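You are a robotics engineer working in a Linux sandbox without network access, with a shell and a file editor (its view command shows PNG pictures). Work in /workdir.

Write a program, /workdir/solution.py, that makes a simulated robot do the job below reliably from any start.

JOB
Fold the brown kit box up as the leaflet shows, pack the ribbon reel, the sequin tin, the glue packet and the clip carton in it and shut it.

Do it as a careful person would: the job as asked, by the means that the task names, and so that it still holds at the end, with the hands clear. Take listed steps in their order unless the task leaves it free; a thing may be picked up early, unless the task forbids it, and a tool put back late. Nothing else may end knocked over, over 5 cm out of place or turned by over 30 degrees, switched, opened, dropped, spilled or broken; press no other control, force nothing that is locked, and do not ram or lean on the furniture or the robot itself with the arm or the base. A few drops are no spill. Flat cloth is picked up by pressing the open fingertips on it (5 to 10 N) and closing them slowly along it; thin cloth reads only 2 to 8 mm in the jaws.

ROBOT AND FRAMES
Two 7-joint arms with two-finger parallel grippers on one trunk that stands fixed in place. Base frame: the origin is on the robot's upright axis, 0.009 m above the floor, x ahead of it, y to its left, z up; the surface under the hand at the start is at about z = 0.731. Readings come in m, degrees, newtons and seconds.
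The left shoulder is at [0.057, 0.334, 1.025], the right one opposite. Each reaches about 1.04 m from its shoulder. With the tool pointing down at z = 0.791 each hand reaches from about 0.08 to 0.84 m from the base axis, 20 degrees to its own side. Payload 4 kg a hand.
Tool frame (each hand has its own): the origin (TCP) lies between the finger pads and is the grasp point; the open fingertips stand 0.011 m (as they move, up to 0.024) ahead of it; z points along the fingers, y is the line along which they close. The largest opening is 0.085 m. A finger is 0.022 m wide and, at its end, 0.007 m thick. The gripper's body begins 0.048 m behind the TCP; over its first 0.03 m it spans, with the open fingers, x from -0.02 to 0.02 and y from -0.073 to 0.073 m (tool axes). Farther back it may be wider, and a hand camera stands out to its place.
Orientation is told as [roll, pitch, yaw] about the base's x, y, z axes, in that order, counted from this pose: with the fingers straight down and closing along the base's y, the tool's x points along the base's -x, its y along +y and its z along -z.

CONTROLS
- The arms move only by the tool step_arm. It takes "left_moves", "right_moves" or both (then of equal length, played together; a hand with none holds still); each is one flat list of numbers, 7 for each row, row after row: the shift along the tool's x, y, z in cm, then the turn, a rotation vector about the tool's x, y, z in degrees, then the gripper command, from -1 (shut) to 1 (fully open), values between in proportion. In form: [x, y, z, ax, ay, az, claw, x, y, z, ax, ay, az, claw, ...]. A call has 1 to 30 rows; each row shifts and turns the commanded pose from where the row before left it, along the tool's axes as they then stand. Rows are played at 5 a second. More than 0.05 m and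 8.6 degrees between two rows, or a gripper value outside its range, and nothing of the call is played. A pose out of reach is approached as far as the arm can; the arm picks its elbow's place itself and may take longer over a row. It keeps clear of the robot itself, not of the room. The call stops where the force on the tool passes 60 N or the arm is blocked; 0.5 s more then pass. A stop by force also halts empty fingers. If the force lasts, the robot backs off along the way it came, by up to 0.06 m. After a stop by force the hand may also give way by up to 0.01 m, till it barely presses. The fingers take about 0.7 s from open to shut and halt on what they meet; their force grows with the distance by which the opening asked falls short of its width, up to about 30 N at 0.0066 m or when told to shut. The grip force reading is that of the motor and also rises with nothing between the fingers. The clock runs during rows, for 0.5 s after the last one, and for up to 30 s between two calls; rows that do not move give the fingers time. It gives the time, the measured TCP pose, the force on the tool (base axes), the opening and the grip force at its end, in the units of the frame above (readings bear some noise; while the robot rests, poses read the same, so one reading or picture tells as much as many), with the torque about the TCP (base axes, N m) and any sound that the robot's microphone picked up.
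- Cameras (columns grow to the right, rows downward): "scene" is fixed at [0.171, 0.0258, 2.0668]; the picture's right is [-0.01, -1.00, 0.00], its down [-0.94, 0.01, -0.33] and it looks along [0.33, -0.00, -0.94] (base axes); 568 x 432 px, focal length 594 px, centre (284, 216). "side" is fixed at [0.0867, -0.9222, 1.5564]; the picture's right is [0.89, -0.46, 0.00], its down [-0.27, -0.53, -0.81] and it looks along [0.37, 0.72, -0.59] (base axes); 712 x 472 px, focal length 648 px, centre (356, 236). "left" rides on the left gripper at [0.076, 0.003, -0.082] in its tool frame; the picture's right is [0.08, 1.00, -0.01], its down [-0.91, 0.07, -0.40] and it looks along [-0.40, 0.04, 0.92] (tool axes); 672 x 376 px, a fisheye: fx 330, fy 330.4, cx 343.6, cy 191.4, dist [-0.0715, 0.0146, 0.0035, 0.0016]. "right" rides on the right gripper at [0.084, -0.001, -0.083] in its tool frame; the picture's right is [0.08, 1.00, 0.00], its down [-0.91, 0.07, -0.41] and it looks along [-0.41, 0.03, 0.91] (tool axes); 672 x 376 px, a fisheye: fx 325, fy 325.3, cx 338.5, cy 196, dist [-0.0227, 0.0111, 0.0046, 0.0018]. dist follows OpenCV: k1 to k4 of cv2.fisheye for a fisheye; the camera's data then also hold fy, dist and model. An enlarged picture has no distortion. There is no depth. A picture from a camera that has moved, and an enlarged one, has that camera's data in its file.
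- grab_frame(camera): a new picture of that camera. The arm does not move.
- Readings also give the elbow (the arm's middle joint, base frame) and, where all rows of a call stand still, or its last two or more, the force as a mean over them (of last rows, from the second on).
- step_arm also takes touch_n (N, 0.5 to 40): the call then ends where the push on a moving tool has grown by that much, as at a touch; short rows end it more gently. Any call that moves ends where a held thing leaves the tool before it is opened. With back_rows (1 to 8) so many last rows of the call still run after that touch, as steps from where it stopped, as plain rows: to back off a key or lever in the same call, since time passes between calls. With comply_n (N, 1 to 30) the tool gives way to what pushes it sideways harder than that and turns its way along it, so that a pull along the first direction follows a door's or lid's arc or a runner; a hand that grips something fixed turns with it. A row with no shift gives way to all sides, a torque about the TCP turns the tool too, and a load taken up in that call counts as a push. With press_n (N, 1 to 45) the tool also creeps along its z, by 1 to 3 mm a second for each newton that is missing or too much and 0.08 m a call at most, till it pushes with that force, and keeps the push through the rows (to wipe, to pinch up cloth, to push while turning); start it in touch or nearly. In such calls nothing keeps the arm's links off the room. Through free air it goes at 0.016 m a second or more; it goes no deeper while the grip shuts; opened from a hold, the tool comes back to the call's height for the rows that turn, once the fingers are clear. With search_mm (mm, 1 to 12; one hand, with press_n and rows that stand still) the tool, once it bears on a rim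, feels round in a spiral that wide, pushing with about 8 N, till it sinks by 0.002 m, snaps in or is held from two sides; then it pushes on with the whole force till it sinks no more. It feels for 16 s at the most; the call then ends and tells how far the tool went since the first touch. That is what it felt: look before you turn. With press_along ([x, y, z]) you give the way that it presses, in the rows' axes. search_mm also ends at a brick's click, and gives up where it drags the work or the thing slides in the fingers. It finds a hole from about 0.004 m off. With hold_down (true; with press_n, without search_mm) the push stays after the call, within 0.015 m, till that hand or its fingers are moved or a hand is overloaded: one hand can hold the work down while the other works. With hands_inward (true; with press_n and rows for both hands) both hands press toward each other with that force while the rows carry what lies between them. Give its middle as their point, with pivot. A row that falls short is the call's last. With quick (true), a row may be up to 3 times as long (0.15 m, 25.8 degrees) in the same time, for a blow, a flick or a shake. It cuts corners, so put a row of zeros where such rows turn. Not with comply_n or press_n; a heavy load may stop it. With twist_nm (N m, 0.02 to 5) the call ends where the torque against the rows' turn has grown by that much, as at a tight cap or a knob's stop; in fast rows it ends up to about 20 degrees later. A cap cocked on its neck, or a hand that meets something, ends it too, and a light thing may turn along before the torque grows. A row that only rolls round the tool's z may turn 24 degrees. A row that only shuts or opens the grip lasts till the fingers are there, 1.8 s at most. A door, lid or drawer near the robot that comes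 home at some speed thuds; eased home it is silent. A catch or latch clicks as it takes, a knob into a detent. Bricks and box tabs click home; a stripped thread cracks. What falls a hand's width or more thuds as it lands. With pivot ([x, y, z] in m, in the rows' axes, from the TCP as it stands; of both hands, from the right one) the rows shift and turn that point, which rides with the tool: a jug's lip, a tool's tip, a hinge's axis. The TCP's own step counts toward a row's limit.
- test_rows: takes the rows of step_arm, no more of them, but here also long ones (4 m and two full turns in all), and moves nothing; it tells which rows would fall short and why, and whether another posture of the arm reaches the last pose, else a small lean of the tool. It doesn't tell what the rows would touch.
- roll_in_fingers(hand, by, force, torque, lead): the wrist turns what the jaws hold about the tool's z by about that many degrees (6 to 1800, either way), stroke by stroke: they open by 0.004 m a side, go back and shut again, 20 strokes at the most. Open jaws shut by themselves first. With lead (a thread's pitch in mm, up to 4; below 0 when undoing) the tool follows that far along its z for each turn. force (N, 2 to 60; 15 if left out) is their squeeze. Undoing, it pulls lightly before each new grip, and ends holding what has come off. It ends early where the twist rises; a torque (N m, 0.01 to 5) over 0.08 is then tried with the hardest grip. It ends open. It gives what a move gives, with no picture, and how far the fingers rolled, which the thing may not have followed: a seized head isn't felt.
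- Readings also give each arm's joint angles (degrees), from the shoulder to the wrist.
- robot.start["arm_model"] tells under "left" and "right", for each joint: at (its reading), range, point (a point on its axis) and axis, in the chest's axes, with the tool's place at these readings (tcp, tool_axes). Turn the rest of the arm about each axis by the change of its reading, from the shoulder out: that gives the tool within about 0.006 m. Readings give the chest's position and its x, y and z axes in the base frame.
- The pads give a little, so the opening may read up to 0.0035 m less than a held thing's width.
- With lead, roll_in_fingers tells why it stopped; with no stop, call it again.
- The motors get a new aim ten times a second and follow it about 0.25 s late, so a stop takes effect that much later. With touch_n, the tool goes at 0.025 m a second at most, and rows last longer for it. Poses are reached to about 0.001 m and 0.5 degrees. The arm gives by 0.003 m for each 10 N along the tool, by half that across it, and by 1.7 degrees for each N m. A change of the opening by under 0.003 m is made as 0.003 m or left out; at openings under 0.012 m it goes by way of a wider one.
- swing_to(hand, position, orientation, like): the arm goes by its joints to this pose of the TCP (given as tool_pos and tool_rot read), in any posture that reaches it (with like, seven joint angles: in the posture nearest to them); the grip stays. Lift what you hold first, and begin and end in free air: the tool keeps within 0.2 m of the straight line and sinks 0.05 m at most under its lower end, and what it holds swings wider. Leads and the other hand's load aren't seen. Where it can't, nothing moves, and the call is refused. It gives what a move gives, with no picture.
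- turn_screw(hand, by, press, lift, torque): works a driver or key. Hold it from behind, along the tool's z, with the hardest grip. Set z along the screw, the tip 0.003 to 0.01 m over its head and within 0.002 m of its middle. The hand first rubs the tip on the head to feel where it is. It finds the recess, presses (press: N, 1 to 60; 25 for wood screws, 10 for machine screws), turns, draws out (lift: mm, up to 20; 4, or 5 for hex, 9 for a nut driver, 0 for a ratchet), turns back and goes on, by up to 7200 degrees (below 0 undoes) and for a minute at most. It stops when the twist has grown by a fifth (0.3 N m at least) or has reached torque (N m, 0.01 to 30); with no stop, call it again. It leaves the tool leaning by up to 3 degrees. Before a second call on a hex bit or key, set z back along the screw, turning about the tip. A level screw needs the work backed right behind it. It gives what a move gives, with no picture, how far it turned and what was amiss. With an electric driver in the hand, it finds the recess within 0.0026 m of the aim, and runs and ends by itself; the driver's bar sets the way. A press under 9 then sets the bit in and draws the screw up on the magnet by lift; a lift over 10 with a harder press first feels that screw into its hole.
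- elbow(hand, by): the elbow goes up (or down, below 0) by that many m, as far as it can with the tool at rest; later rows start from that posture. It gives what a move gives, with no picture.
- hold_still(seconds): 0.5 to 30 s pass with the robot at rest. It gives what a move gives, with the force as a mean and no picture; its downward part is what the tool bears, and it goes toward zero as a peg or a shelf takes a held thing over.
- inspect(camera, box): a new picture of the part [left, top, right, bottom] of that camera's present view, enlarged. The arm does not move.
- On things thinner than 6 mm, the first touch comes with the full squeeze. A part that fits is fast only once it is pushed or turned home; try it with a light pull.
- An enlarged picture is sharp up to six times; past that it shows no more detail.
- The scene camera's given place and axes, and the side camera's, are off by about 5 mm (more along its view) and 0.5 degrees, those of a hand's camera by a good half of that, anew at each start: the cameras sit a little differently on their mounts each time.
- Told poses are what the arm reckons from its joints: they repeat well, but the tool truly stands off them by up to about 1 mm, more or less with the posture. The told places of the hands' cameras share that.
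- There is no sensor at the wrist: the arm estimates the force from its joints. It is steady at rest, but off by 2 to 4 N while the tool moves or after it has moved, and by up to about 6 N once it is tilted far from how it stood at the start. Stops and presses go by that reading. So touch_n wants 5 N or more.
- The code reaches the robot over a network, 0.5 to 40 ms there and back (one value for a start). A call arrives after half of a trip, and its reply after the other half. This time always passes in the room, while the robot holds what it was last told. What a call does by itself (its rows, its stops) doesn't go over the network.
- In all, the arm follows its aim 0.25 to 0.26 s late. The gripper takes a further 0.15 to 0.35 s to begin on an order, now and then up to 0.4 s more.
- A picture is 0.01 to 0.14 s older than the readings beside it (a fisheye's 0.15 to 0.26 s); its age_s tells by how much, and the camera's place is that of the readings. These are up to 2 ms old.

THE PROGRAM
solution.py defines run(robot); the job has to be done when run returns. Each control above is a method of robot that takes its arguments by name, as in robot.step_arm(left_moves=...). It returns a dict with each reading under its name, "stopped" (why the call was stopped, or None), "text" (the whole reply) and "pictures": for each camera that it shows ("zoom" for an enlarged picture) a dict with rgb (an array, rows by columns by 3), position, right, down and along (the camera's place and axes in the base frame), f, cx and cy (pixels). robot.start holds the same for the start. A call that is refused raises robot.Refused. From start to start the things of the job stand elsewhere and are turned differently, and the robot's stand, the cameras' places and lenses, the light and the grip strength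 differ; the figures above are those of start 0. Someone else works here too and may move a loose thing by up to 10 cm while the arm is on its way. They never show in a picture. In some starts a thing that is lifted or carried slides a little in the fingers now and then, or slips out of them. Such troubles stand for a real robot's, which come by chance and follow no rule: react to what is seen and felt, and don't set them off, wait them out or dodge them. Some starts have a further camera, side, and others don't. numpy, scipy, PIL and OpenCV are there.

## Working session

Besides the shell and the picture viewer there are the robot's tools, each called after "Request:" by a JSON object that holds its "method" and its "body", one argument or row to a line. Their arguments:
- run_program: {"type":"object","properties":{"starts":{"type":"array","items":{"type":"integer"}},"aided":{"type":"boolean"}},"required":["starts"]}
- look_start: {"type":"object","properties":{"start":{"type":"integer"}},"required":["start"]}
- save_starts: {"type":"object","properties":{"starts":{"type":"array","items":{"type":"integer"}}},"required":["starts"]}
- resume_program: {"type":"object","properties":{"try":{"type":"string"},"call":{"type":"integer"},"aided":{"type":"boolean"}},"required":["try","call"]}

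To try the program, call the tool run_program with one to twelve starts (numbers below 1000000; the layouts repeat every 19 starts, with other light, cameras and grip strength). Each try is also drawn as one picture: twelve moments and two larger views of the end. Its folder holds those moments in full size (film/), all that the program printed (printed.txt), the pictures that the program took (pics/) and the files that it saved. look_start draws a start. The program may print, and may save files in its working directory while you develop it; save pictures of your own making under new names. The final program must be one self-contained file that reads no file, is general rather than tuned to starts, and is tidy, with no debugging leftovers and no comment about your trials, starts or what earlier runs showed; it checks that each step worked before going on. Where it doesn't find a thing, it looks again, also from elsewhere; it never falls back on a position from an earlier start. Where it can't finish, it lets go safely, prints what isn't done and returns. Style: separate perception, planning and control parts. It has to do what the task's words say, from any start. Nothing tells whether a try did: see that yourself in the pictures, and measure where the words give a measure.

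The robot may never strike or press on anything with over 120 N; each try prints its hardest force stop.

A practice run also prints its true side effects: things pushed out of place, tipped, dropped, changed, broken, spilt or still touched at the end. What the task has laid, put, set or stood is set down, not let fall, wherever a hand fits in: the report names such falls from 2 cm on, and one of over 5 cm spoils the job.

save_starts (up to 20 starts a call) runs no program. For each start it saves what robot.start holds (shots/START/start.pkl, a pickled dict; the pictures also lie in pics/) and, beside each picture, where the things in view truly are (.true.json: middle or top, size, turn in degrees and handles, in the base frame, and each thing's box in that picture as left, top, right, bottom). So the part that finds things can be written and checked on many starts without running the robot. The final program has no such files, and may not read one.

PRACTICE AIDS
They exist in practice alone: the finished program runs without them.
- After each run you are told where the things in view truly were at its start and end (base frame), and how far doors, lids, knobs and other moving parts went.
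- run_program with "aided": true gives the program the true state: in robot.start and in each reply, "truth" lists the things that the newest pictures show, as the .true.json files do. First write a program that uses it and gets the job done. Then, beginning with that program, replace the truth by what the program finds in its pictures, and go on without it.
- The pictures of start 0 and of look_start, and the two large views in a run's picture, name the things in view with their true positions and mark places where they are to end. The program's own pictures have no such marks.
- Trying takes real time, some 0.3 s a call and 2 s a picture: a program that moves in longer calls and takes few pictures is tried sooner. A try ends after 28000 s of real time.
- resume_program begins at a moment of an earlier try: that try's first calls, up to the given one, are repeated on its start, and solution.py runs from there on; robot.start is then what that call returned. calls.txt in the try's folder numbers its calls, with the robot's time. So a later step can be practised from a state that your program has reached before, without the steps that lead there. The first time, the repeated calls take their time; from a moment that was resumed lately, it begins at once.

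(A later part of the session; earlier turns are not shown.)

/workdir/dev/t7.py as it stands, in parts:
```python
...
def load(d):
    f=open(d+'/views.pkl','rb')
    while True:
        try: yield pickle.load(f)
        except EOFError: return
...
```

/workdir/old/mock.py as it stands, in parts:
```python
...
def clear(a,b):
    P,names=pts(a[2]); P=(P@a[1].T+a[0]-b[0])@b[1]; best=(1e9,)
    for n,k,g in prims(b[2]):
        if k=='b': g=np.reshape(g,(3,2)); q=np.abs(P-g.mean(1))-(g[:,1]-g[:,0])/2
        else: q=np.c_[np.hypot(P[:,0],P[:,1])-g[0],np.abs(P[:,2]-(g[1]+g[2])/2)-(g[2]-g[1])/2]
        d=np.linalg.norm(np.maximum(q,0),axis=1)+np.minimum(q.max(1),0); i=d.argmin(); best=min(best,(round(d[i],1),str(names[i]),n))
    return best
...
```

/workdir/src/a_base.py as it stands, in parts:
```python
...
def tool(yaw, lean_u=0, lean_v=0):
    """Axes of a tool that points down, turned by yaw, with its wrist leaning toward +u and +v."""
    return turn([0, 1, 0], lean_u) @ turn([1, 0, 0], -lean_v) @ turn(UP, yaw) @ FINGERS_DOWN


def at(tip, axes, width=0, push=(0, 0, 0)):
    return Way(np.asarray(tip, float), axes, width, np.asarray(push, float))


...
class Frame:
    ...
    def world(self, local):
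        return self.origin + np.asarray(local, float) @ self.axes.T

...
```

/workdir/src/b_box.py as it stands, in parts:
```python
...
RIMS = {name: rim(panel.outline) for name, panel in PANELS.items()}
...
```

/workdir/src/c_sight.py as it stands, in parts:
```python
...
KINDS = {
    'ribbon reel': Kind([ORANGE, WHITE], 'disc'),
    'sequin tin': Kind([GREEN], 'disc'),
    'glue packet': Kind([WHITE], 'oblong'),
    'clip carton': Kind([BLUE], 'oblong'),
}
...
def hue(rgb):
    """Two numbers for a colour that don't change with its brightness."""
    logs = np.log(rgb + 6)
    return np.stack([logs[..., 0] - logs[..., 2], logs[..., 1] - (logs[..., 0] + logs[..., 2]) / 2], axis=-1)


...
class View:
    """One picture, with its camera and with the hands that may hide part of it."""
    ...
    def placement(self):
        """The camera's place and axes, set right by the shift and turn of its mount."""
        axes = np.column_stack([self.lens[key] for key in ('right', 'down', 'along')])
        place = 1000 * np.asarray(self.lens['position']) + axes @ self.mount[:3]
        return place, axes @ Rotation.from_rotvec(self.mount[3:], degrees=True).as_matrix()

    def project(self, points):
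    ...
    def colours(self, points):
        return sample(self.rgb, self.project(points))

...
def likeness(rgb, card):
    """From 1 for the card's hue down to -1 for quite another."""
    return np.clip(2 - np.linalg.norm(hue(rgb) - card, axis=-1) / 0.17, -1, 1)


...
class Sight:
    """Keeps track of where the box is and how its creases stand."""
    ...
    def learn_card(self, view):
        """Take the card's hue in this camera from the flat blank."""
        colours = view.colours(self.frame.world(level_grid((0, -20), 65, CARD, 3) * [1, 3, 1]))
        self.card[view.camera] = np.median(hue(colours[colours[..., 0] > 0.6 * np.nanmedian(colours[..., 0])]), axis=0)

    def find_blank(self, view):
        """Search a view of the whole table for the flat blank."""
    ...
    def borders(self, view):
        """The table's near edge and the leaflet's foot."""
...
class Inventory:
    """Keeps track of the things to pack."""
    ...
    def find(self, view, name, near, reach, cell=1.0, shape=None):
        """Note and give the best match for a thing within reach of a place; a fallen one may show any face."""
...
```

View /workdir/runs/078_start224/film.png

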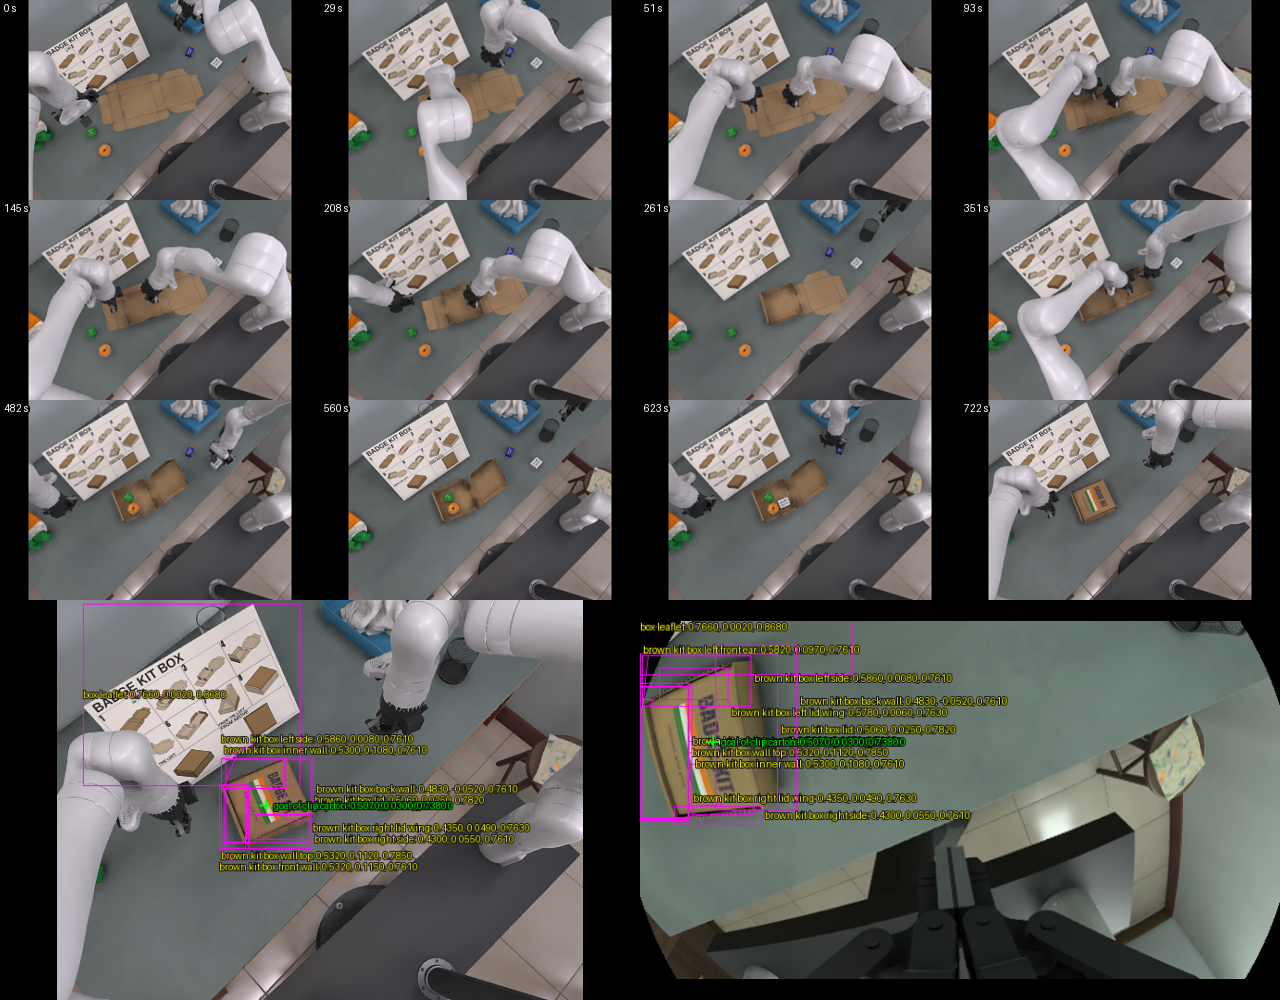

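```bash
cd /workdir && ls runs/078_start224/pics | grep png | tail -8; ls runs/078_start214/pics | grep png | tail -8; ls runs/078_start214 runs/078_start214/film
```

```text
429_right.png
437_left.png
438_right.png
445_right.png
450_left.png
455_right.png
474_left.png
475_right.png
347_right.png
353_left.png
354_right.png
361_right.png
366_left.png
371_right.png
390_left.png
391_right.png
runs/078_start214:
calls.txt
film
film.png
pics
printed.txt
solution.py

runs/078_start214/film:
00_0s.png
01_20s.png
02_50s.png
03_80s.png
04_116s.png
05_149s.png
06_202s.png
07_255s.png
08_315s.png
09_389s.png
10_500s.png
11_611s.png
```

```bash
cd /workdir && cat > dev/cont.py <<'E'
import sys,glob
from PIL import Image,ImageDraw
ds=sorted(glob.glob(f'runs/{sys.argv[1]}*')); W=Image.new('RGB',(6*220,220*((len(ds)+5)//6)))
for i,d in enumerate(ds):
    f=sorted(glob.glob(d+'/pics/*_left.png'))[-2]
    im=Image.open(f).crop((190,10,490,310)).resize((220,220)); ImageDraw.Draw(im).text((3,3),d[-3:],fill='yellow'); W.paste(im,(i%6*220,i//6*220))
W.save('/tmp/cont.png')
E
python3 dev/cont.py 078; python3 - <<'E'
import glob
from PIL import Image,ImageDraw
fs=[f for f in sorted(glob.glob('/workdir/runs/078_start224/pics/*.png')) if 325<int(f.split('/')[-1][:3])<412]
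print(len(fs),[f.split('/')[-1][:-4] for f in fs])
fs=fs[:20]
W=Image.new('RGB',(4*336,188*5))
for i,f in enumerate(fs):
    im=Image.open(f).resize((336,188)); ImageDraw.Draw(im).text((3,3),f.split('/')[-1],fill='yellow'); W.paste(im,(i%4*336,i//4*188))
W.save('/tmp/a.png')
E
awk '$2>465 && $2<600' runs/078_start224/calls.txt | awk '{printf "%s:%s:%s ",$1,$2,substr($4,1,4)}'
```

```text
20 ['327_scene', '332_right', '336_right', '340_right', '344_right', '349_right', '351_scene', '356_right', '360_right', '364_right', '368_right', '372_right', '375_scene', '380_right', '384_right', '388_right', '392_right', '403_left', '404_right', '411_right']
259:466.2:step 260:467.9:step 261:469.4:step 262:470.4:hold 263:470.4:grab 264:472.7:step 265:476.1:step 266:477.2:step 267:478.2:hold 268:478.2:grab 269:479.4:step 270:481.8:step 271:482.8:hold 272:482.8:grab 273:483.9:step 274:486.2:step 275:487.2:hold 276:487.2:grab 277:488.7:step 278:491.3:step 279:492.4:hold 280:492.4:grab 281:493.3:step 282:495.8:step 283:496.8:hold 284:496.8:grab 285:499.7:step 286:499.8:grab 287:502.8:step 288:505.7:step 289:506.8:step 290:507.8:hold 291:507.8:grab 292:509.1:step 293:511.4:step 294:512.4:hold 295:512.4:grab 296:513.6:step 297:515.9:step 298:516.9:hold 299:516.9:grab 300:518.4:step 301:520.7:step 302:521.7:hold 303:521.7:grab 304:522.6:step 305:525.2:step 306:526.2:hold 307:526.2:grab 308:529.7:step 309:529.7:grab 310:532.7:step 311:535.6:step 312:536.9:step 313:537.9:hold 314:537.9:grab 315:539.2:step 316:541.5:step 317:542.5:hold 318:542.5:grab 319:543.6:step 320:546.0:step 321:547.0:hold 322:547.0:grab 323:548.5:step 324:550.9:step 325:551.9:hold 326:551.9:grab 327:552.8:step 328:555.3:step 329:556.3:hold 330:556.3:grab 331:559.8:step 332:559.9:grab 333:562.9:step 334:565.8:step 335:566.9:step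 336:568.0:hold 337:568.0:grab 338:569.2:step 339:571.5:step 340:572.5:hold 341:572.5:grab 342:573.5:step 343:578.0:step 344:579.0:hold 345:579.0:grab 346:583.6:step 347:585.9:step 348:586.9:hold 349:586.9:grab 350:589.1:step 351:590.4:step 352:591.7:step 353:593.0:step 354:595.0:step 355:596.5:step 
```

View /tmp/cont.png

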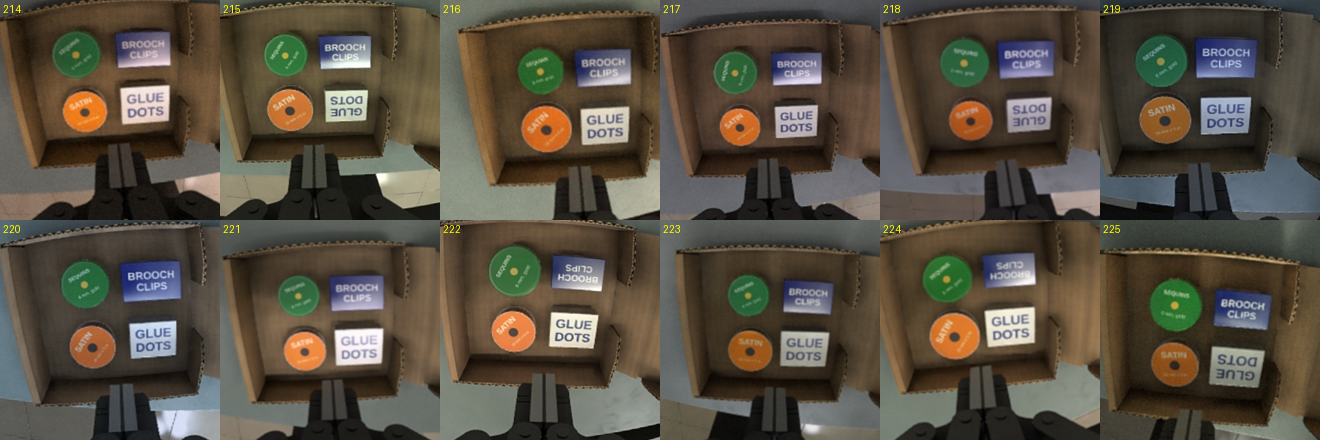

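View /tmp/a.png

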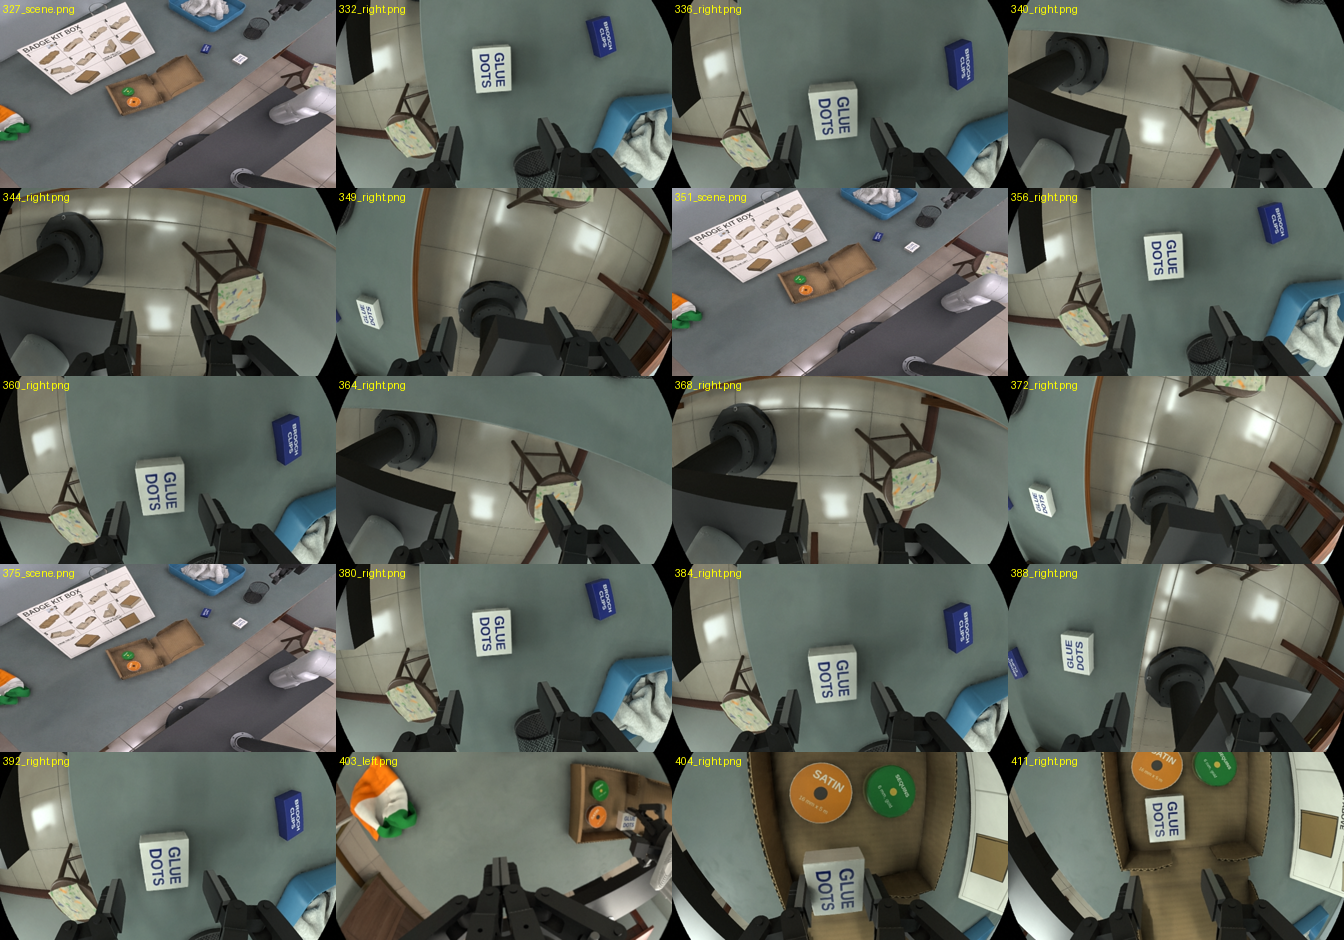

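```bash
cd /workdir && sed -n '/def borders/,$p' src/c_sight.py; sed -n '/^class View/,/^class Sight/p' src/c_sight.py | head -70; cat runs/078_start224/pics/336_right.json; cat dev/t7.py | head -30
```

```text
    def borders(self, view):
        """The table's near edge and the leaflet's foot."""
        around = np.concatenate([points + 14 * outward for points, outward in RIMS.values()])
        colours = view.colours(self.frame.world(around)[None])
        table = np.median(colours[likeness(colours, self.card[view.camera]) < -0.5], axis=0)
        steps, best = np.arange(-420, 421, 3.0), {-1: (0.1, None), 1: (0.1, None)}
        for yaw in sweep(-36, 36, 1):
            line = Frame(*self.frame.world([0, -70, 0]), yaw)
            points = line.world(np.stack(np.broadcast_arrays(steps[:, None], np.arange(-520, 521, 10), 0), axis=-1))
            colours = view.colours(points)
            lighter = np.log((colours[..., 2] + 6) / (table[2] + 6))
            foreign = np.minimum(np.hypot(np.linalg.norm(hue(colours) - hue(table), axis=-1), 0.4 * lighter) / 0.3, 1)
            foreign[np.all(np.abs(self.frame.local(points)[..., :2] + [0, 72]) < [135, 270], axis=-1)] = 0.5
            for side, feature, length in ((-1, foreign, 1000), (1, np.clip(lighter / 0.7, 0, 1), 420)):
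                strips = ndimage.uniform_filter1d(np.nan_to_num(feature), length // 10, axis=1, mode='constant')
                rise = ndimage.correlate1d(strips, side * np.repeat([-1, 1], 5) / 5, axis=0)
                rise[side * steps <= 20] = 0
                if rise.max() > best[side][0]:
                    point = points[np.unravel_index(rise.argmax(), rise.shape)]
                    best[side] = rise.max(), Border(point, -side * line.axes[:, 0], length / 2)
        return best[-1][1], best[1][1]


def has_shape(shape, width, length, fill):
    """Whether a patch that fills this share of the rectangle around it can be a thing of this shape."""
    return {'disc': 36 < width and length < min(70, 1.35 * width) and 0.7 < fill < 0.88,
            'oblong': 15 < width < 58 and 38 < length < 76 and fill > 0.84,
            'askew': 12 < width and 32 < length < 85 and fill > 0.65}[shape]


def find_patch(colours, points, colour, shape, others):
    """The clearest patch of a colour and shape on a level grid that is none of these other things, or None."""
    shade, cell = np.log(colours + 6) @ colour.weights, points[1, 0, 0] - points[0, 0, 0]
    shade = ndimage.gaussian_filter(np.where(np.isfinite(shade), shade, np.nanmax(shade)), 0.6)
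    best = colour.contrast, None
    for least in np.arange(np.percentile(shade, 20), shade.max(), 0.04):
        for contour in cv2.findContours((shade > least).astype(np.uint8), cv2.RETR_LIST, cv2.CHAIN_APPROX_SIMPLE)[0]:
            hull = cv2.convexHull(contour)[:, 0, ::-1].astype(np.float32)
            middle, sides, yaw = cv2.minAreaRect(hull)
            width, length = (np.sort(sides) + 0.7) * cell
            if not has_shape(shape, width, length, cv2.contourArea(hull) / max(np.prod(sides), 1)):
                continue
            border, outward = rim(hull, 1)
            inner, outer = (ndimage.map_coordinates(shade, (border + step * outward)[:, :2].T, order=1, mode='nearest')
                            for step in np.array([-1, 1]) * (1 + 1.2 / cell) + 0.4)
            score, middle = np.percentile(inner - outer, 25), points[0, 0] + [*np.multiply(middle, cell), 0]
            if score > best[0] and all(np.linalg.norm(middle - thing.middle) > 15 for thing in others):
                best = score, Thing(middle, wrap(yaw + 90 * (sides[1] > sides[0]), 180), length, width)
    return best[1]


class Inventory:
    """Keeps track of the things to pack."""

    def __init__(self):
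        self.things = {}
        self.fallen = set()

    def others(self, name):
        return [thing for key, thing in self.things.items() if key != name]

    def find(self, view, name, near, reach, cell=1.0, shape=None):
        """Note and give the best match for a thing within reach of a place; a fallen one may show any face."""
        kind, points = KINDS[name], level_grid(near, reach, near[2], cell)
        colours = view.colours(points)
        if not np.isfinite(colours).any():
            return None
        for face in kind.faces if name in self.fallen else kind.faces[:1]:
            thing = find_patch(colours, points, face, shape or kind.shape, self.others(name))
            if thing:
                self.things[name] = thing
                return thing
        return None


def crossing(lines):
    """The point nearest to lines that are each given by two points."""
    across = [np.eye(3) - np.outer(end - start, end - start) / np.sum((end - start) ** 2) for start, end in lines]
    last = lines[-1][1]
    misses = np.concatenate([part @ (end - last) for part, (_, end) in zip(across, lines)])
    return last + np.linalg.lstsq(np.vstack(across), misses, rcond=1e-3)[0]


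class View:
    """One picture, with its camera and with the hands that may hide part of it."""

    def __init__(self, camera, lens, mount, hands):
        self.camera, self.lens, self.mount, self.hands = camera, lens, mount, hands
        self.rgb = np.asarray(lens['rgb'], np.float32)

    def placement(self):
        """The camera's place and axes, set right by the shift and turn of its mount."""
        axes = np.column_stack([self.lens[key] for key in ('right', 'down', 'along')])
        place = 1000 * np.asarray(self.lens['position']) + axes @ self.mount[:3]
        return place, axes @ Rotation.from_rotvec(self.mount[3:], degrees=True).as_matrix()

    def project(self, points):
        place, axes = self.placement()
        rays = (points - place) @ axes
        if self.lens.get('model') == 'fisheye':
            off_axis = np.hypot(rays[..., 0], rays[..., 1]) + 1e-9
            angle = np.arctan2(off_axis, rays[..., 2])
            scale = angle * np.polyval([*self.lens['dist'][::-1], 1], angle ** 2) / off_axis
        else:
            scale = 1 / np.maximum(rays[..., 2], 1)
        focal = [self.lens['f'], self.lens.get('fy', self.lens['f'])]
        return rays[..., :2] * scale[..., None] * focal + [self.lens['cx'] - 0.5, self.lens['cy'] - 0.5]

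    def colours(self, points):
        return sample(self.rgb, self.project(points))

    def hidden(self, points):
        place = self.placement()[0]
        lines = place + np.linspace(0.12, 1, 70)[:, None, None] * (points - place)
        away = np.linalg.norm(lines - place, axis=-1) > 45
        return np.any([(clearance(hand, lines) < 4) & away for hand in self.hands], axis=(0, 1))

    def silhouette(self, frame, angles):
        """The points of the box that lie on its outline in this picture: panel, flat place and outward direction."""
        cover, found = np.zeros(self.rgb.shape[:2], np.float32), []
        for name, (points, outward) in RIMS.items():
            under, over, beyond, along = self.project(frame.world(folded(
                name, [points, points + CARD * UP, points + outward, points + np.cross(UP, outward)], angles)))
            normal = (along - under) @ [[0, 1], [-1, 0]]
            normal *= (np.sign(np.sum(normal * (beyond - under), axis=1)) / np.linalg.norm(normal, axis=1))[:, None]
            upper = np.sum(normal * (over - under), axis=1, keepdims=True) > 0
            outline = np.where(upper, over, under)
            cv2.fillPoly(cover, [np.round(np.clip(outline, -5000, 5000) * 16).astype(np.int32)], 1, shift=4)
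            found.append((np.full(len(points), name), points + CARD * UP * upper, normal, outline))
        names, points, normals, pixels = map(np.concatenate, zip(*found))
        free = sample(cover, pixels + np.array([2.0, 4.0, 6.0])[:, None, None] * normals).max(axis=0) < 0.3
        for name in set(names[free]):
            mine = free & (names == name)
            free[mine] = ~self.hidden(frame.world(folded(name, points[mine], angles)))
        return names[free], points[free], normals[free], pixels[free]

    def card_edges(self, frame, angles, card, reach):
        """Where card meets its ground within reach of the box's outline; NaN where it doesn't."""
        names, points, normals, pixels = self.silhouette(frame, angles)
        if not len(names):
            return names, points, normals, np.zeros(0)
        span = int(reach * self.lens['f'] / (self.placement()[0][2] - frame.origin[2])) + 6
        offsets = np.arange(-span, span + 0.1, 0.5)
        profiles = sample(self.rgb, pixels[:, None] + offsets[:, None] * normals[:, None])
        like = ndimage.uniform_filter1d(np.nan_to_num(likeness(profiles, card)), 5, axis=1)
        fall = -ndimage.gaussian_filter1d(profiles[..., 0] - profiles[..., 2], 2, axis=1, order=1)
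        rank = np.where((like[:, :-12] > 0) & (like[:, 12:] < 0), np.nan_to_num(fall[:, 6:-6]), 0)
        best = rank.argmax(axis=1) + 6
        near = best[:, None] + np.arange(-3, 4)
        weights = np.maximum(np.take_along_axis(fall, near, axis=1), 1e-3) ** 2
        offset = np.where(rank.max(axis=1) > 0.5, np.sum(weights * offsets[near], axis=1) / weights.sum(axis=1), np.nan)
        return names, points, normals, np.sum(pixels * normals, axis=1) + offset

{"position": [0.3788, -0.3568, 0.8771], "right": [0.9927, 0.0665, 0.1001], "down": [0.0158, -0.8981, 0.4395], "along": [0.1191, -0.4348, -0.8927], "f": 323.3, "cx": 336.4, "cy": 191.3, "fy": 323.7, "dist": [-0.0418, 0.0104, 0.0004, 0.0011], "model": "fisheye", "age_s": 0.222}import glob,pickle,sys,copy
exec(''.join(open(f).read() for f in sorted(glob.glob('src/?_*.py'))))
exec(open('dev/h.py').read().split("def caller")[0].replace("open('log.txt','w')","sys.stdout"))
def load(d):
    f=open(d+'/views.pkl','rb')
    while True:
        try: yield pickle.load(f)
        except EOFError: return
def job(d):
    out=[]
    for kind,n,st,views,args,T in load(d):
        if kind!='fit' or not 25<st['angles']['back wall']<50 or args[0]: continue
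        o=f'{d[5:]} #{n} {[v[0][0] for v in views]}'
        for cr in ([],['back wall']):
            S=Sight(); s=copy.deepcopy(st); vars(S).update(s); S.frame=Frame(*s['frame'])
            V=[View(c,l,S.mounts[c],[Way(*h) for h in H]) for c,l,H in views]
            q=S.fit(V,cr); t=tframe(T)
            o+=f' | {q:.2f} {f1(np.r_[S.frame.origin[:2],S.frame.yaw]-(t if t is not None else np.r_[s["frame"][:2],s["frame"][3]]))}{"" if t is not None else "~"} K={S.angles["back wall"]:.1f}'
        out.append(o+f" true {T.get('back wall',{}).get('now')}")
    return out[:7]+out[7:][-4:]
from multiprocessing import Pool
for o in Pool(4).map(job,sys.argv[1:]): print('\n'.join(o))
```

```bash
cd /workdir && grep -n -B2 -A16 "^Colour\|^KINDS" src/c_sight.py | head -50; cat > dev/t15.py <<'E'
import glob,json,sys
from PIL import Image
src=''.join(open(f).read() for f in sorted(glob.glob('src/?_*.py')))
src=src.replace("            if score > best[0] and all(","            ALL.append((round(score,2),middle[:2].round(),round(length),round(width),round(least,2)))\n            if score > best[0] and all(")
exec(src); np.set_printoptions(precision=1,suppress=True)
def view(f):
    l=json.load(open(f[:-3]+'json')); l['rgb']=np.array(Image.open(f).convert('RGB')); return View('x',l,np.zeros(6),[])
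for n,near in ((332,(389,-439)),(336,(389,-439)),(360,(389,-439)),(384,(389,-439)),(392,(389,-439)),(340,(240,-420))):
    ALL=[]; v=view(f'runs/078_start224/pics/{n}_right.png')
    print(n,Inventory().find(v,'glue packet',np.array([*near,735+19.]),160))
    ALL.sort(key=lambda a:-a[0]); seen=[]
    for a in ALL:
        if all(np.linalg.norm(a[1]-s)>20 for s in seen) and a[0]>0.05: seen.append(a[1]); print('   ',*a)
E
python3 dev/t15.py
```

```text
6-
7-# A colour, as weights on the logarithms of red, green and blue, and how much a face outdoes its ground in that.
8:Colour = namedtuple('Colour', 'weights contrast')
9-ORANGE, GREEN, BLUE = (Colour(weights, 0.18) for weights in ((1, -0.5, -0.5), (-0.7, 1, -0.3), (-0.2, -0.8, 1)))
10-WHITE = Colour((0.2, 0.3, 0.5), 0.15)
11-# The colours of a thing's faces, the printed one first, and its shape.
12-Kind = namedtuple('Kind', 'faces shape')
13:KINDS = {
14-    'ribbon reel': Kind([ORANGE, WHITE], 'disc'),
15-    'sequin tin': Kind([GREEN], 'disc'),
16-    'glue packet': Kind([WHITE], 'oblong'),
17-    'clip carton': Kind([BLUE], 'oblong'),
18-}
19-# A thing as seen from above; yaw is the direction of its length.
20-Thing = namedtuple('Thing', 'middle yaw length width')
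21-# A straight border on the table: the points p with (p - point) @ inward > 0 are on its free side.
22-Border = namedtuple('Border', 'point inward half_length')
23-
24-
25-def sample(image, pixels):
26-    """An image's values at these (column, row) places; NaN outside it."""
27-    places = pixels.astype(np.float32)
28-    return cv2.remap(image, places[..., 0], places[..., 1], cv2.INTER_LINEAR, borderValue=(np.nan,) * 4)
29-
332 Thing(middle=array([ 391.1, -437.9,  754. ]), yaw=-83.4801983833313, length=np.float64(53.61271209716797), width=np.float64(42.3432113647461))
    0.81 [ 391. -438.] 54 43 4.88
336 Thing(middle=array([ 284.6, -496.1,  754. ]), yaw=-68.19858932495117, length=np.float64(55.10873718261719), width=np.float64(54.923037719726565))
    0.67 [ 285. -496.] 55 55 5.01
    0.66 [ 391. -439.] 54 42 4.93
360 Thing(middle=array([ 285.9, -496.4,  754. ]), yaw=22.166345596313477, length=np.float64(55.03074569702149), width=np.float64(54.99644393920899))
    0.67 [ 286. -496.] 56 55 4.95
    0.64 [ 392. -439.] 54 42 4.95
384 Thing(middle=array([ 284.6, -496.9,  754. ]), yaw=-68.49856758117676, length=np.float64(56.21436614990235), width=np.float64(56.12978668212891))
    0.69 [ 285. -497.] 56 56 4.98
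    0.64 [ 392. -439.] 53 42 5.06
392 Thing(middle=array([ 283.2, -497.1,  754. ]), yaw=-68.19859313964844, length=np.float64(55.294429016113284), width=np.float64(55.108733367919925))
    0.66 [ 283. -497.] 55 55 5.04
    0.61 [ 392. -439.] 53 42 5.08
340 Thing(middle=array([ 200.7, -507.5,  754. ]), yaw=11.309932708740234, length=np.float64(43.4533187866211), width=np.float64(29.72518844604492))
    0.16 [ 201. -507.] 43 30 5.34
```

```bash
cd /workdir && sed -n '/^class Sight/,/def borders/p' src/c_sight.py | head -60; nproc; cat > dev/t16.py <<'E'
import glob,json,sys
from PIL import Image
src=''.join(open(f).read() for f in sorted(glob.glob('old/src_078/?_*.py')))
src=src.replace("            if score > best[0] and all(","            ALL.append((round(score,2),middle,round(length),round(width)))\n            if score > best[0] and all(")
exec(src); np.set_printoptions(precision=0,suppress=True); cv2.setNumThreads(1)
ALL=[]
def view(f):
    l=json.load(open(f[:-3]+'json')); l['rgb']=np.array(Image.open(f).convert('RGB')); return View(f.split('_')[-1][:-4],l,np.zeros(6),[at((0,0,-5000),tool(0))])
def cands(v,name,near,reach,cell):
    ALL.clear(); Inventory().find(v,name,np.array(near,float),reach,cell); seen=[]
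    for a in sorted(ALL,key=lambda a:-a[0]):
        if all(np.linalg.norm(a[1]-s[1])>20 for s in seen) and a[0]>0.1: seen.append(a)
    return seen
def job(d):
    fs=sorted(glob.glob(d+'/pics/*.png')); sc=[f for f in fs if 'scene' in f and '000_' not in f]
    S=Sight(); v=view(sc[0]); S.find_blank(v); e=S.borders(v)[0]; z=S.frame.origin[2]+19
    ins=lambda p: round((p-e.point)@e.inward) if e else None
    out=[]; o=f'{d[5:]} '
    for name in KINDS:
        c=cands(v,name,(500,0,z),600,2.0); o+=f'| {name[:4]} '+' '.join(f'{a[0]}@{ins(a[1])}' for a in c[:2])
    out.append(o)
    for f in fs:
        if len(sc)>2 and f>=sc[2] and 'side' not in f:
            v=view(f); p,A=v.placement()
            if 'scene' in f: args=((500,0,z),600,2.0)
            elif p[2]-z<205 and A[2,2]<-0.8: args=(p+A[:,2]*(z-p[2])/A[2,2],160,1.0)
            else: continue
            for name in KINDS:
                c=cands(v,name,*args)
                if len(c)>1 and c[1][0]>0.5*c[0][0] and c[0][0]>0.15: out.append(f'     {f.split("/")[-1]} {name[:4]} '+' '.join(f'{a[0]}@{ins(a[1])}{a[1][:2]}{a[2]}x{a[3]}' for a in c[:2]))
    return out
from multiprocessing import Pool
for o in Pool(4).map(job,sys.argv[1:]): print('\n'.join(o[:4]))
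E
time timeout 560 python3 dev/t16.py runs/059* runs/072* runs/078*
```

```text
class Sight:
    """Keeps track of where the box is and how its creases stand."""

    def __init__(self):
        self.frame = Frame(480, 60, TABLE_GUESS, 0)
        self.angles = dict.fromkeys(PANELS, 0.0)
        self.mounts = {camera: np.zeros(6) for camera in ('scene', *HANDS)}
        self.card = {}

    def view(self, camera, reply, reading):
        hands = [hand_state(reading, hand) for hand in HANDS]
        return View(camera, reply['pictures'][camera], self.mounts[camera], hands)

    def learn_card(self, view):
        """Take the card's hue in this camera from the flat blank."""
        colours = view.colours(self.frame.world(level_grid((0, -20), 65, CARD, 3) * [1, 3, 1]))
        self.card[view.camera] = np.median(hue(colours[colours[..., 0] > 0.6 * np.nanmedian(colours[..., 0])]), axis=0)

    def find_blank(self, view):
        """Search a view of the whole table for the flat blank."""
        hues = hue(view.colours(level_grid((480, 0), 300, TABLE_GUESS, 4))).reshape(-1, 2)
        low, high = np.nanpercentile(hues[:, 0], [80, 96])
        self.card[view.camera] = np.median(hues[(hues[:, 0] >= low) & (hues[:, 0] <= high)], axis=0)
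        self.search(view, 320, 180)
        self.learn_card(view)
        return self.fit([view], reaches=(14, 7, 4)) > 0.5

    def shadow(self, view, yaw):
        """What the box, so turned, covers of the table around its middle in this view."""
        eye, origin = view.placement()[0], self.frame.origin
        cover = np.zeros((2 * round(BOX_REACH / CELL) + 1,) * 2, np.float32)
        for name, panel in PANELS.items():
            corners = folded(name, [(*corner, CARD) for corner in panel.outline], self.angles)
            rays = Frame(*origin, yaw).world(corners) - eye
            cast = eye + rays * (origin[2] + CARD - eye[2]) / np.minimum(rays[:, 2:], -10) - origin
            cv2.fillPoly(cover, [np.round((cast[:, 1::-1] + BOX_REACH) / CELL).astype(np.int32)], 1)
        return cover

    def search(self, view, reach, swing):
        """Move the frame to where, within reach and swing, the box covers card best."""
        points = level_grid(self.frame.origin, BOX_REACH + reach, self.frame.origin[2] + CARD, CELL)
        like = np.nan_to_num(likeness(view.colours(points), self.card[view.camera])).astype(np.float32)
        best = -np.inf, None
        for yaw in self.frame.yaw + sweep(-swing, swing, 3):
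            cover = self.shadow(view, yaw)
            template = 2 * cover - cv2.dilate(cover, np.ones((9, 9))) - 0.7 * cv2.erode(cover, np.ones((9, 9)))
            _, score, _, (column, row) = cv2.minMaxLoc(cv2.matchTemplate(like, template, cv2.TM_CCORR))
            if score > best[0]:
                best = score, Frame(*(self.frame.origin + [row * CELL - reach, column * CELL - reach, 0]), wrap(yaw))
        self.frame = best[1]

    def choose(self, views, creases, guesses):
        """Fit the box from each guess at its creases and keep the best fit, if it is good enough."""
        frame, angles = self.frame, dict(self.angles)
        fits = [(0.55, frame, angles)]
        for guess in guesses:
            self.frame = frame
            self.angles.update({**angles, **guess})
            share = self.fit(views, creases)
            if all(abs(self.angles[name] - {**angles, **guess}[name]) < 25 for name in creases):
2
059_start190 | ribb 0.57@130| sequ 0.6@233| glue 0.59@104| clip 0.48@265
     359_right.png clip 0.3@210[587.  -3.]51x36 0.17@149[526.   9.]48x38
059_start191 | ribb 0.64@156 0.13@548| sequ 0.62@245| glue 0.64@148| clip 0.61@244
059_start192 | ribb 0.57@121 0.12@548| sequ 0.53@233| glue 0.65@106 0.19@-143| clip 0.58@252
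     378_right.png clip 0.28@234[527.  73.]57x55 0.15@171[462.  86.]61x49
059_start193 | ribb 0.51@102| sequ 0.51@266| glue 0.55@103 0.14@-103| clip 0.54@214
059_start194 | ribb 0.58@142| sequ 0.42@281| glue 0.85@147| clip 0.54@225
     391_right.png clip 0.23@158[499. 133.]58x53 0.21@92[433. 140.]53x39
059_start195 | ribb 0.67@175| sequ 0.65@231| glue 0.65@110| clip 0.57@244
059_start196 | ribb 0.61@132| sequ 0.38@252| glue 0.59@103| clip 0.49@282
     338_right.png glue 0.65@138[474.   7.]60x32 0.36@137[475.  58.]59x21
     361_right.png clip 0.22@196[534.  58.]55x36 0.2@132[471.  79.]51x40
059_start197 | ribb 0.69@115| sequ 0.61@249| glue 0.65@157 0.58@224| clip 0.51@219
059_start198 | ribb 0.56@156| sequ 0.58@223| glue 0.55@123| clip 0.67@289
059_start199 | ribb 0.51@137 0.11@526| sequ 0.5@266| glue 0.55@140| clip 0.57@230
     367_right.png clip 0.2@181[512.  49.]58x56 0.16@121[452.  56.]51x39
059_start200 | ribb 0.51@144| sequ 0.51@240| glue 0.84@182 0.54@262| clip 0.55@260
     273_scene.png glue 0.87@182[ 429. -359.]52x44 0.53@262[ 510. -382.]49x23
059_start201 | ribb 0.64@109| sequ 0.58@209| glue 0.59@140 0.11@-188| clip 0.65@302
     387_right.png clip 0.27@164[544.  65.]54x51 0.23@102[483.  64.]49x39
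072_start202 | ribb 0.67@150| sequ 0.57@232| glue 0.73@157 0.11@-114| clip 0.57@240
     331_right.png glue 0.54@152[523. -81.]63x34 0.43@142[514. -33.]62x30
     355_right.png clip 0.23@208[579. -67.]51x33 0.23@200[572. -23.]53x40
072_start203 | ribb 0.52@138| sequ 0.53@241| glue 0.69@134 0.43@-73| clip 0.64@249
     227_scene.png glue 0.69@134[ 320. -470.]54x42 0.41@311[540.  13.]68x15
     257_scene.png glue 0.68@134[ 320. -470.]55x42 0.4@-73[173. 228.]53x15
072_start204 | ribb 0.61@113| sequ 0.34@240| glue 0.7@134 0.14@406| clip 0.52@253
072_start205 | ribb 0.58@157| sequ 0.6@265| glue 0.72@88 0.59@-78| clip 0.58@233
     265_scene.png glue 0.72@88[ 392. -436.]52x43 0.64@-78[182. 196.]41x21
     321_right.png glue 0.59@-20[ 288. -491.]53x52 0.58@86[ 390. -440.]51x40
     330_right.png glue 0.61@-22[ 286. -493.]53x52 0.55@85[ 390. -440.]50x40
072_start206 | ribb 0.52@146| sequ 0.6@245 0.12@421| glue 0.81@132| clip 0.62@289
     368_right.png clip 0.28@164[543.  41.]47x30 0.15@111[491.  44.]51x19
072_start207 | ribb 0.66@143| sequ 0.6@267| glue 0.73@112| clip 0.51@213
072_start208 | ribb 0.61@121| sequ 0.56@256| glue 0.72@147 0.59@254| clip 0.47@252
     373_right.png clip 0.16@136[434. 101.]57x46 0.16@201[499.  83.]49x29
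072_start209 | ribb 0.48@130| sequ 0.38@235| glue 0.75@110 0.13@417| clip 0.33@273
     320_right.png glue 0.51@153[532. -28.]74x58 0.39@155[533. -51.]57x27
     344_right.png clip 0.29@212[592.  -4.]49x41 0.22@152[532.  15.]51x38
072_start210 | ribb 0.56@158| sequ 0.54@247| glue 0.57@141| clip 0.6@236
072_start211 | ribb 0.61@121| sequ 0.53@235| glue 0.75@102 0.58@-85| clip 0.52@249
     282_scene.png glue 0.73@102[ 440. -251.]56x46 0.57@-85[186. 377.]67x29
     373_right.png clip 0.31@223[527.  75.]56x53 0.17@155[458.  83.]64x50
072_start212 | ribb 0.51@109| sequ 0.32@273| glue 0.88@98 0.35@212| clip 0.31@213
     356_right.png clip 0.27@205[509.   8.]61x56 0.17@147[450.  26.]52x41
072_start213 | ribb 0.44@None| sequ 0.37@None| glue 0.44@None 0.3@None| clip 0.49@None
     283_scene.png glue 0.43@None[ 512. -184.]48x38 0.31@None[-54. -40.]57x17
     349_right.png glue 0.25@None[438. 129.]52x24 0.2@None[411. 200.]49x36
     373_right.png clip 0.29@None[496. 148.]48x47 0.21@None[439. 146.]46x37
078_start214 | ribb 0.67@181| sequ 0.61@238| glue 0.78@112| clip 0.57@247
     354_right.png clip 0.21@186[567.  14.]53x48 0.2@131[513.  32.]52x41
078_start215 | ribb 0.48@131 0.19@-16| sequ 0.3@251| glue 0.7@104 0.37@281| clip 0.41@283
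     265_scene.png glue 0.69@105[ 424. -265.]48x39 0.38@282[ 598. -319.]46x23
     330_scene.png ribb 0.27@117[458. 141.]49x49 0.19@-16[ 287. -570.]47x37
     330_scene.png glue 0.71@315[ 637. -213.]47x39 0.37@282[ 598. -319.]46x23
078_start216 | ribb 0.68@108| sequ 0.51@243| glue 0.55@158| clip 0.52@221
078_start217 | ribb 0.64@159| sequ 0.37@228| glue 0.82@120 0.12@426| clip 0.52@286
     367_right.png clip 0.18@218[579.   2.]59x55 0.13@160[520.  20.]55x42
078_start218 | ribb 0.76@139| sequ 0.62@264| glue 0.83@133 0.12@87| clip 0.54@222
078_start219 | ribb 0.61@139| sequ 0.58@236| glue 0.85@180| clip 0.67@255
     337_right.png glue 0.59@176[417. -77.]65x36 0.41@165[404. -25.]64x23
     362_right.png clip 0.26@236[476. -61.]58x35 0.21@226[464.  -9.]58x36
078_start220 | ribb 0.51@112| sequ 0.44@212| glue 0.76@138| clip 0.66@299
     309_left.png glue 0.16@49[424. 123.]59x55 0.13@-10[365. 146.]51x45
     386_right.png clip 0.23@172[549.  61.]56x41 0.14@111[487.  67.]47x37
078_start221 | ribb 0.52@151| sequ 0.41@236| glue 0.83@163 0.47@248| clip 0.52@248
     268_scene.png glue 0.83@163[ 516. -368.]54x43 0.46@248[ 601. -397.]46x22
078_start222 | ribb 0.48@140| sequ 0.42@242| glue 0.62@136| clip 0.45@250
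     338_right.png glue 0.61@135[ 320. -478.]56x45 0.42@266[ 453. -470.]47x21
078_start223 | ribb 0.54@114| sequ 0.34@240| glue 0.68@134 0.16@405| clip 0.42@253
     333_right.png glue 0.44@120[ 522. -117.]63x28 0.36@111[509. -65.]63x27
     358_right.png clip 0.28@171[568. -50.]51x21 0.15@179[ 579. -100.]49x26
078_start224 | ribb 0.6@155| sequ 0.57@263| glue 0.68@85 0.59@231| clip 0.52@229
     256_scene.png glue 0.68@85[ 383. -440.]53x44 0.54@231[ 525. -379.]43x20
     308_right.png glue 0.81@93[ 391. -437.]53x42 0.44@239[ 533. -378.]41x19
     313_right.png glue 0.67@-15[ 287. -493.]54x54 0.63@93[ 391. -437.]54x42
078_start225 | ribb 0.42@149| sequ 0.5@249| glue 0.72@140 0.45@299| clip 0.53@297
     338_right.png glue 0.76@114[503. -48.]68x34 0.62@104[487.   5.]67x29
     364_right.png clip 0.37@164[546.  22.]53x39 0.33@174[560. -26.]52x28
numpy/_core/fromnumeric.py:3860: RuntimeWarning: Mean of empty slice.
  return _methods._mean(a, axis=axis, dtype=dtype,
numpy/_core/_methods.py:136: RuntimeWarning: invalid value encountered in divide
  ret = um.true_divide(

real	1m7.169s
user	2m7.528s
sys	0m2.530s
```

```bash
cd /workdir && cat > dev/t17.py <<'E'
exec(open('dev/t16.py').read().split('def job')[0])
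ims=[]
for d in ('runs/072_start213','runs/059_start194'):
    f=[f for f in sorted(glob.glob(d+'/pics/*scene.png')) if '000_' not in f][0]
    S=Sight(); v=view(f); print(d,S.find_blank(v),S.frame.origin,S.frame.yaw,S.borders(v))
    around = np.concatenate([points + 14 * outward for points, outward in RIMS.values()])
    c=v.colours(S.frame.world(around)[None]); print(np.nanpercentile(likeness(c,S.card['scene']),[5,25,50,75,95]).round(2).tolist(),np.nanmedian(c[0],axis=0), S.card['scene'].round(2).tolist())
    ims.append(np.array(Image.open(f).convert('RGB')))
Image.fromarray(np.hstack(ims)).save('/tmp/a.png')
E
python3 dev/t17.py 2>&1 | grep -v -i "warn\|return\|ret ="; cat runs/072_start213/printed.txt | cut -c1-200; grep -A8 "^def likeness\|^def hue" src/c_sight.py
```

```text
runs/072_start213 True [477. 213. 738.] 10.073435524682365 (None, None)
[-0.39, -0.19, 1.0, 1.0, 1.0] [171. 155. 121.] [0.4099999964237213, 0.05000000074505806]
runs/059_start194 True [485. 211. 738.] 9.65440441702382 (Border(point=array([339., 159., 738.]), inward=array([1., 0., 0.]), half_length=500.0), Border(point=array([705., 209., 738.]), inward=array([-1.,  0., -0.]), half_length=210.0))
[-0.94, -0.71, 1.0, 1.0, 1.0] [148. 125.  87.] [0.5699999928474426, 0.11999999731779099]
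The box is folded, packed and shut.
def hue(rgb):
    """Two numbers for a colour that don't change with its brightness."""
    logs = np.log(rgb + 6)
    return np.stack([logs[..., 0] - logs[..., 2], logs[..., 1] - (logs[..., 0] + logs[..., 2]) / 2], axis=-1)


def level_grid(middle, reach, z, cell):
    """A square of level points, x along its rows and y along its columns."""
    steps = np.arange(-round(reach / cell), round(reach / cell) + 1) * cell
--
def likeness(rgb, card):
    """From 1 for the card's hue down to -1 for quite another."""
    return np.clip(2 - np.linalg.norm(hue(rgb) - card, axis=-1) / 0.17, -1, 1)


def softened(errors, scale):
    """Errors that count for ever less as they grow past a scale; missing ones count for nothing."""
    errors = np.nan_to_num(errors)
    return scale * np.sign(errors) * np.sqrt(np.log1p((errors / scale) ** 2))
```

View /tmp/a.png

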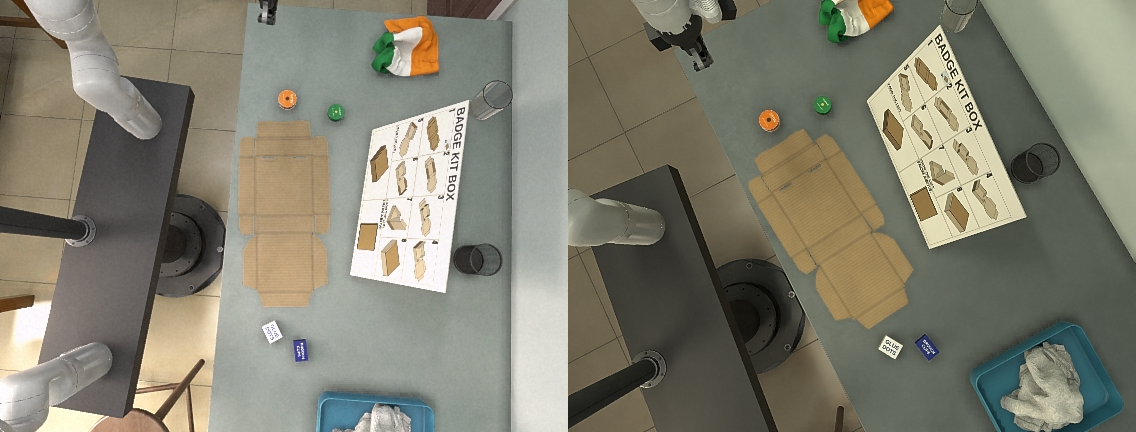

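```bash
cd /workdir && ls shots | wc -l; cat > dev/t18.py <<'E'
exec(open('dev/t16.py').read().split('def job')[0])
import warnings; warnings.simplefilter('ignore')
around = np.concatenate([points + 14 * outward for points, outward in RIMS.values()])
def job(d):
    fs=sorted(glob.glob(d+'/pics/*.png')); sc=[f for f in fs if 'scene' in f and '000_' not in f]
    if not sc: return
    S=Sight(); v=view(sc[0]); ok=S.find_blank(v); out=[]
    for f in [sc[0]]+[f for f in fs if f>sc[0]][:2]:
        v=view(f); S.learn_card(v); c=v.colours(S.frame.world(around)[None])
        out.append(round(float(np.nanpercentile(np.linalg.norm(hue(c)-S.card[v.camera],axis=-1),85)),2))
    return out,d[5:],ok
from multiprocessing import Pool
ds=sorted(sum((glob.glob(f'runs/{k}*') for k in ('053','054','055','056','057','059','072','076','078')),[]))
R=[r for r in Pool(2).map(job,ds) if r and r[2]]
print(len(ds),len(R))
for k in range(3): print(sorted((r[0][k],r[1][9:]) for r in R)[:8], np.median([r[0][k] for r in R]))
E
python3 dev/t18.py
```

```text
19
68 67
[(0.39, '213'), (0.41, '2'), (0.41, '2'), (0.41, '208'), (0.41, '220'), (0.41, '221'), (0.41, '67'), (0.41, '91')] 0.48
[(0.05, '192'), (0.1, '212'), (0.14, '211'), (0.14, '51'), (0.14, '67'), (0.14, '87'), (0.25, '68'), (0.25, '9')] 0.45
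[(0.08, '51'), (0.16, '212'), (0.28, '67'), (0.32, '211'), (0.35, '87'), (0.37, '203'), (0.37, '8'), (0.38, '68')] 0.45
```

```bash
cd /workdir && cat > dev/t19.py <<'E'
exec(open('dev/t16.py').read().split('def job')[0])
import warnings; warnings.simplefilter('ignore')
around = np.concatenate([points + 14 * outward for points, outward in RIMS.values()])
ims=[]
for d in ('runs/059_start192','runs/072_start212'):
    fs=sorted(glob.glob(d+'/pics/*.png')); sc=[f for f in fs if 'scene' in f and '000_' not in f]
    S=Sight(); v=view(sc[0]); ok=S.find_blank(v); row=[]
    for f in [f for f in fs if f>sc[0]][:2]:
        v=view(f); S.learn_card(v); c=v.colours(S.frame.world(around)[None])
        print(f,np.nanpercentile(np.linalg.norm(hue(c)-S.card[v.camera],axis=-1),[50,85,95,99]).round(2).tolist())
        im=v.rgb.astype(np.uint8).copy()
        for p in v.project(S.frame.world(around))[::2]:
            if np.all(np.abs(p)<2000): cv2.circle(im,tuple(p.astype(int).tolist()),1,(255,0,0))
        row.append(im)
    ims.append(np.hstack(row))
Image.fromarray(np.vstack(ims)).resize((1008,564)).save('/tmp/a.png')
E
python3 dev/t19.py
```

```text
runs/059_start192/pics/008_left.png [0.01, 0.05, 0.4, 0.43]
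runs/059_start192/pics/009_right.png [0.02, 0.39, 0.51, 0.52]
runs/072_start212/pics/008_left.png [0.02, 0.1, 0.54, 0.55]
runs/072_start212/pics/009_right.png [0.02, 0.16, 0.54, 0.56]
```

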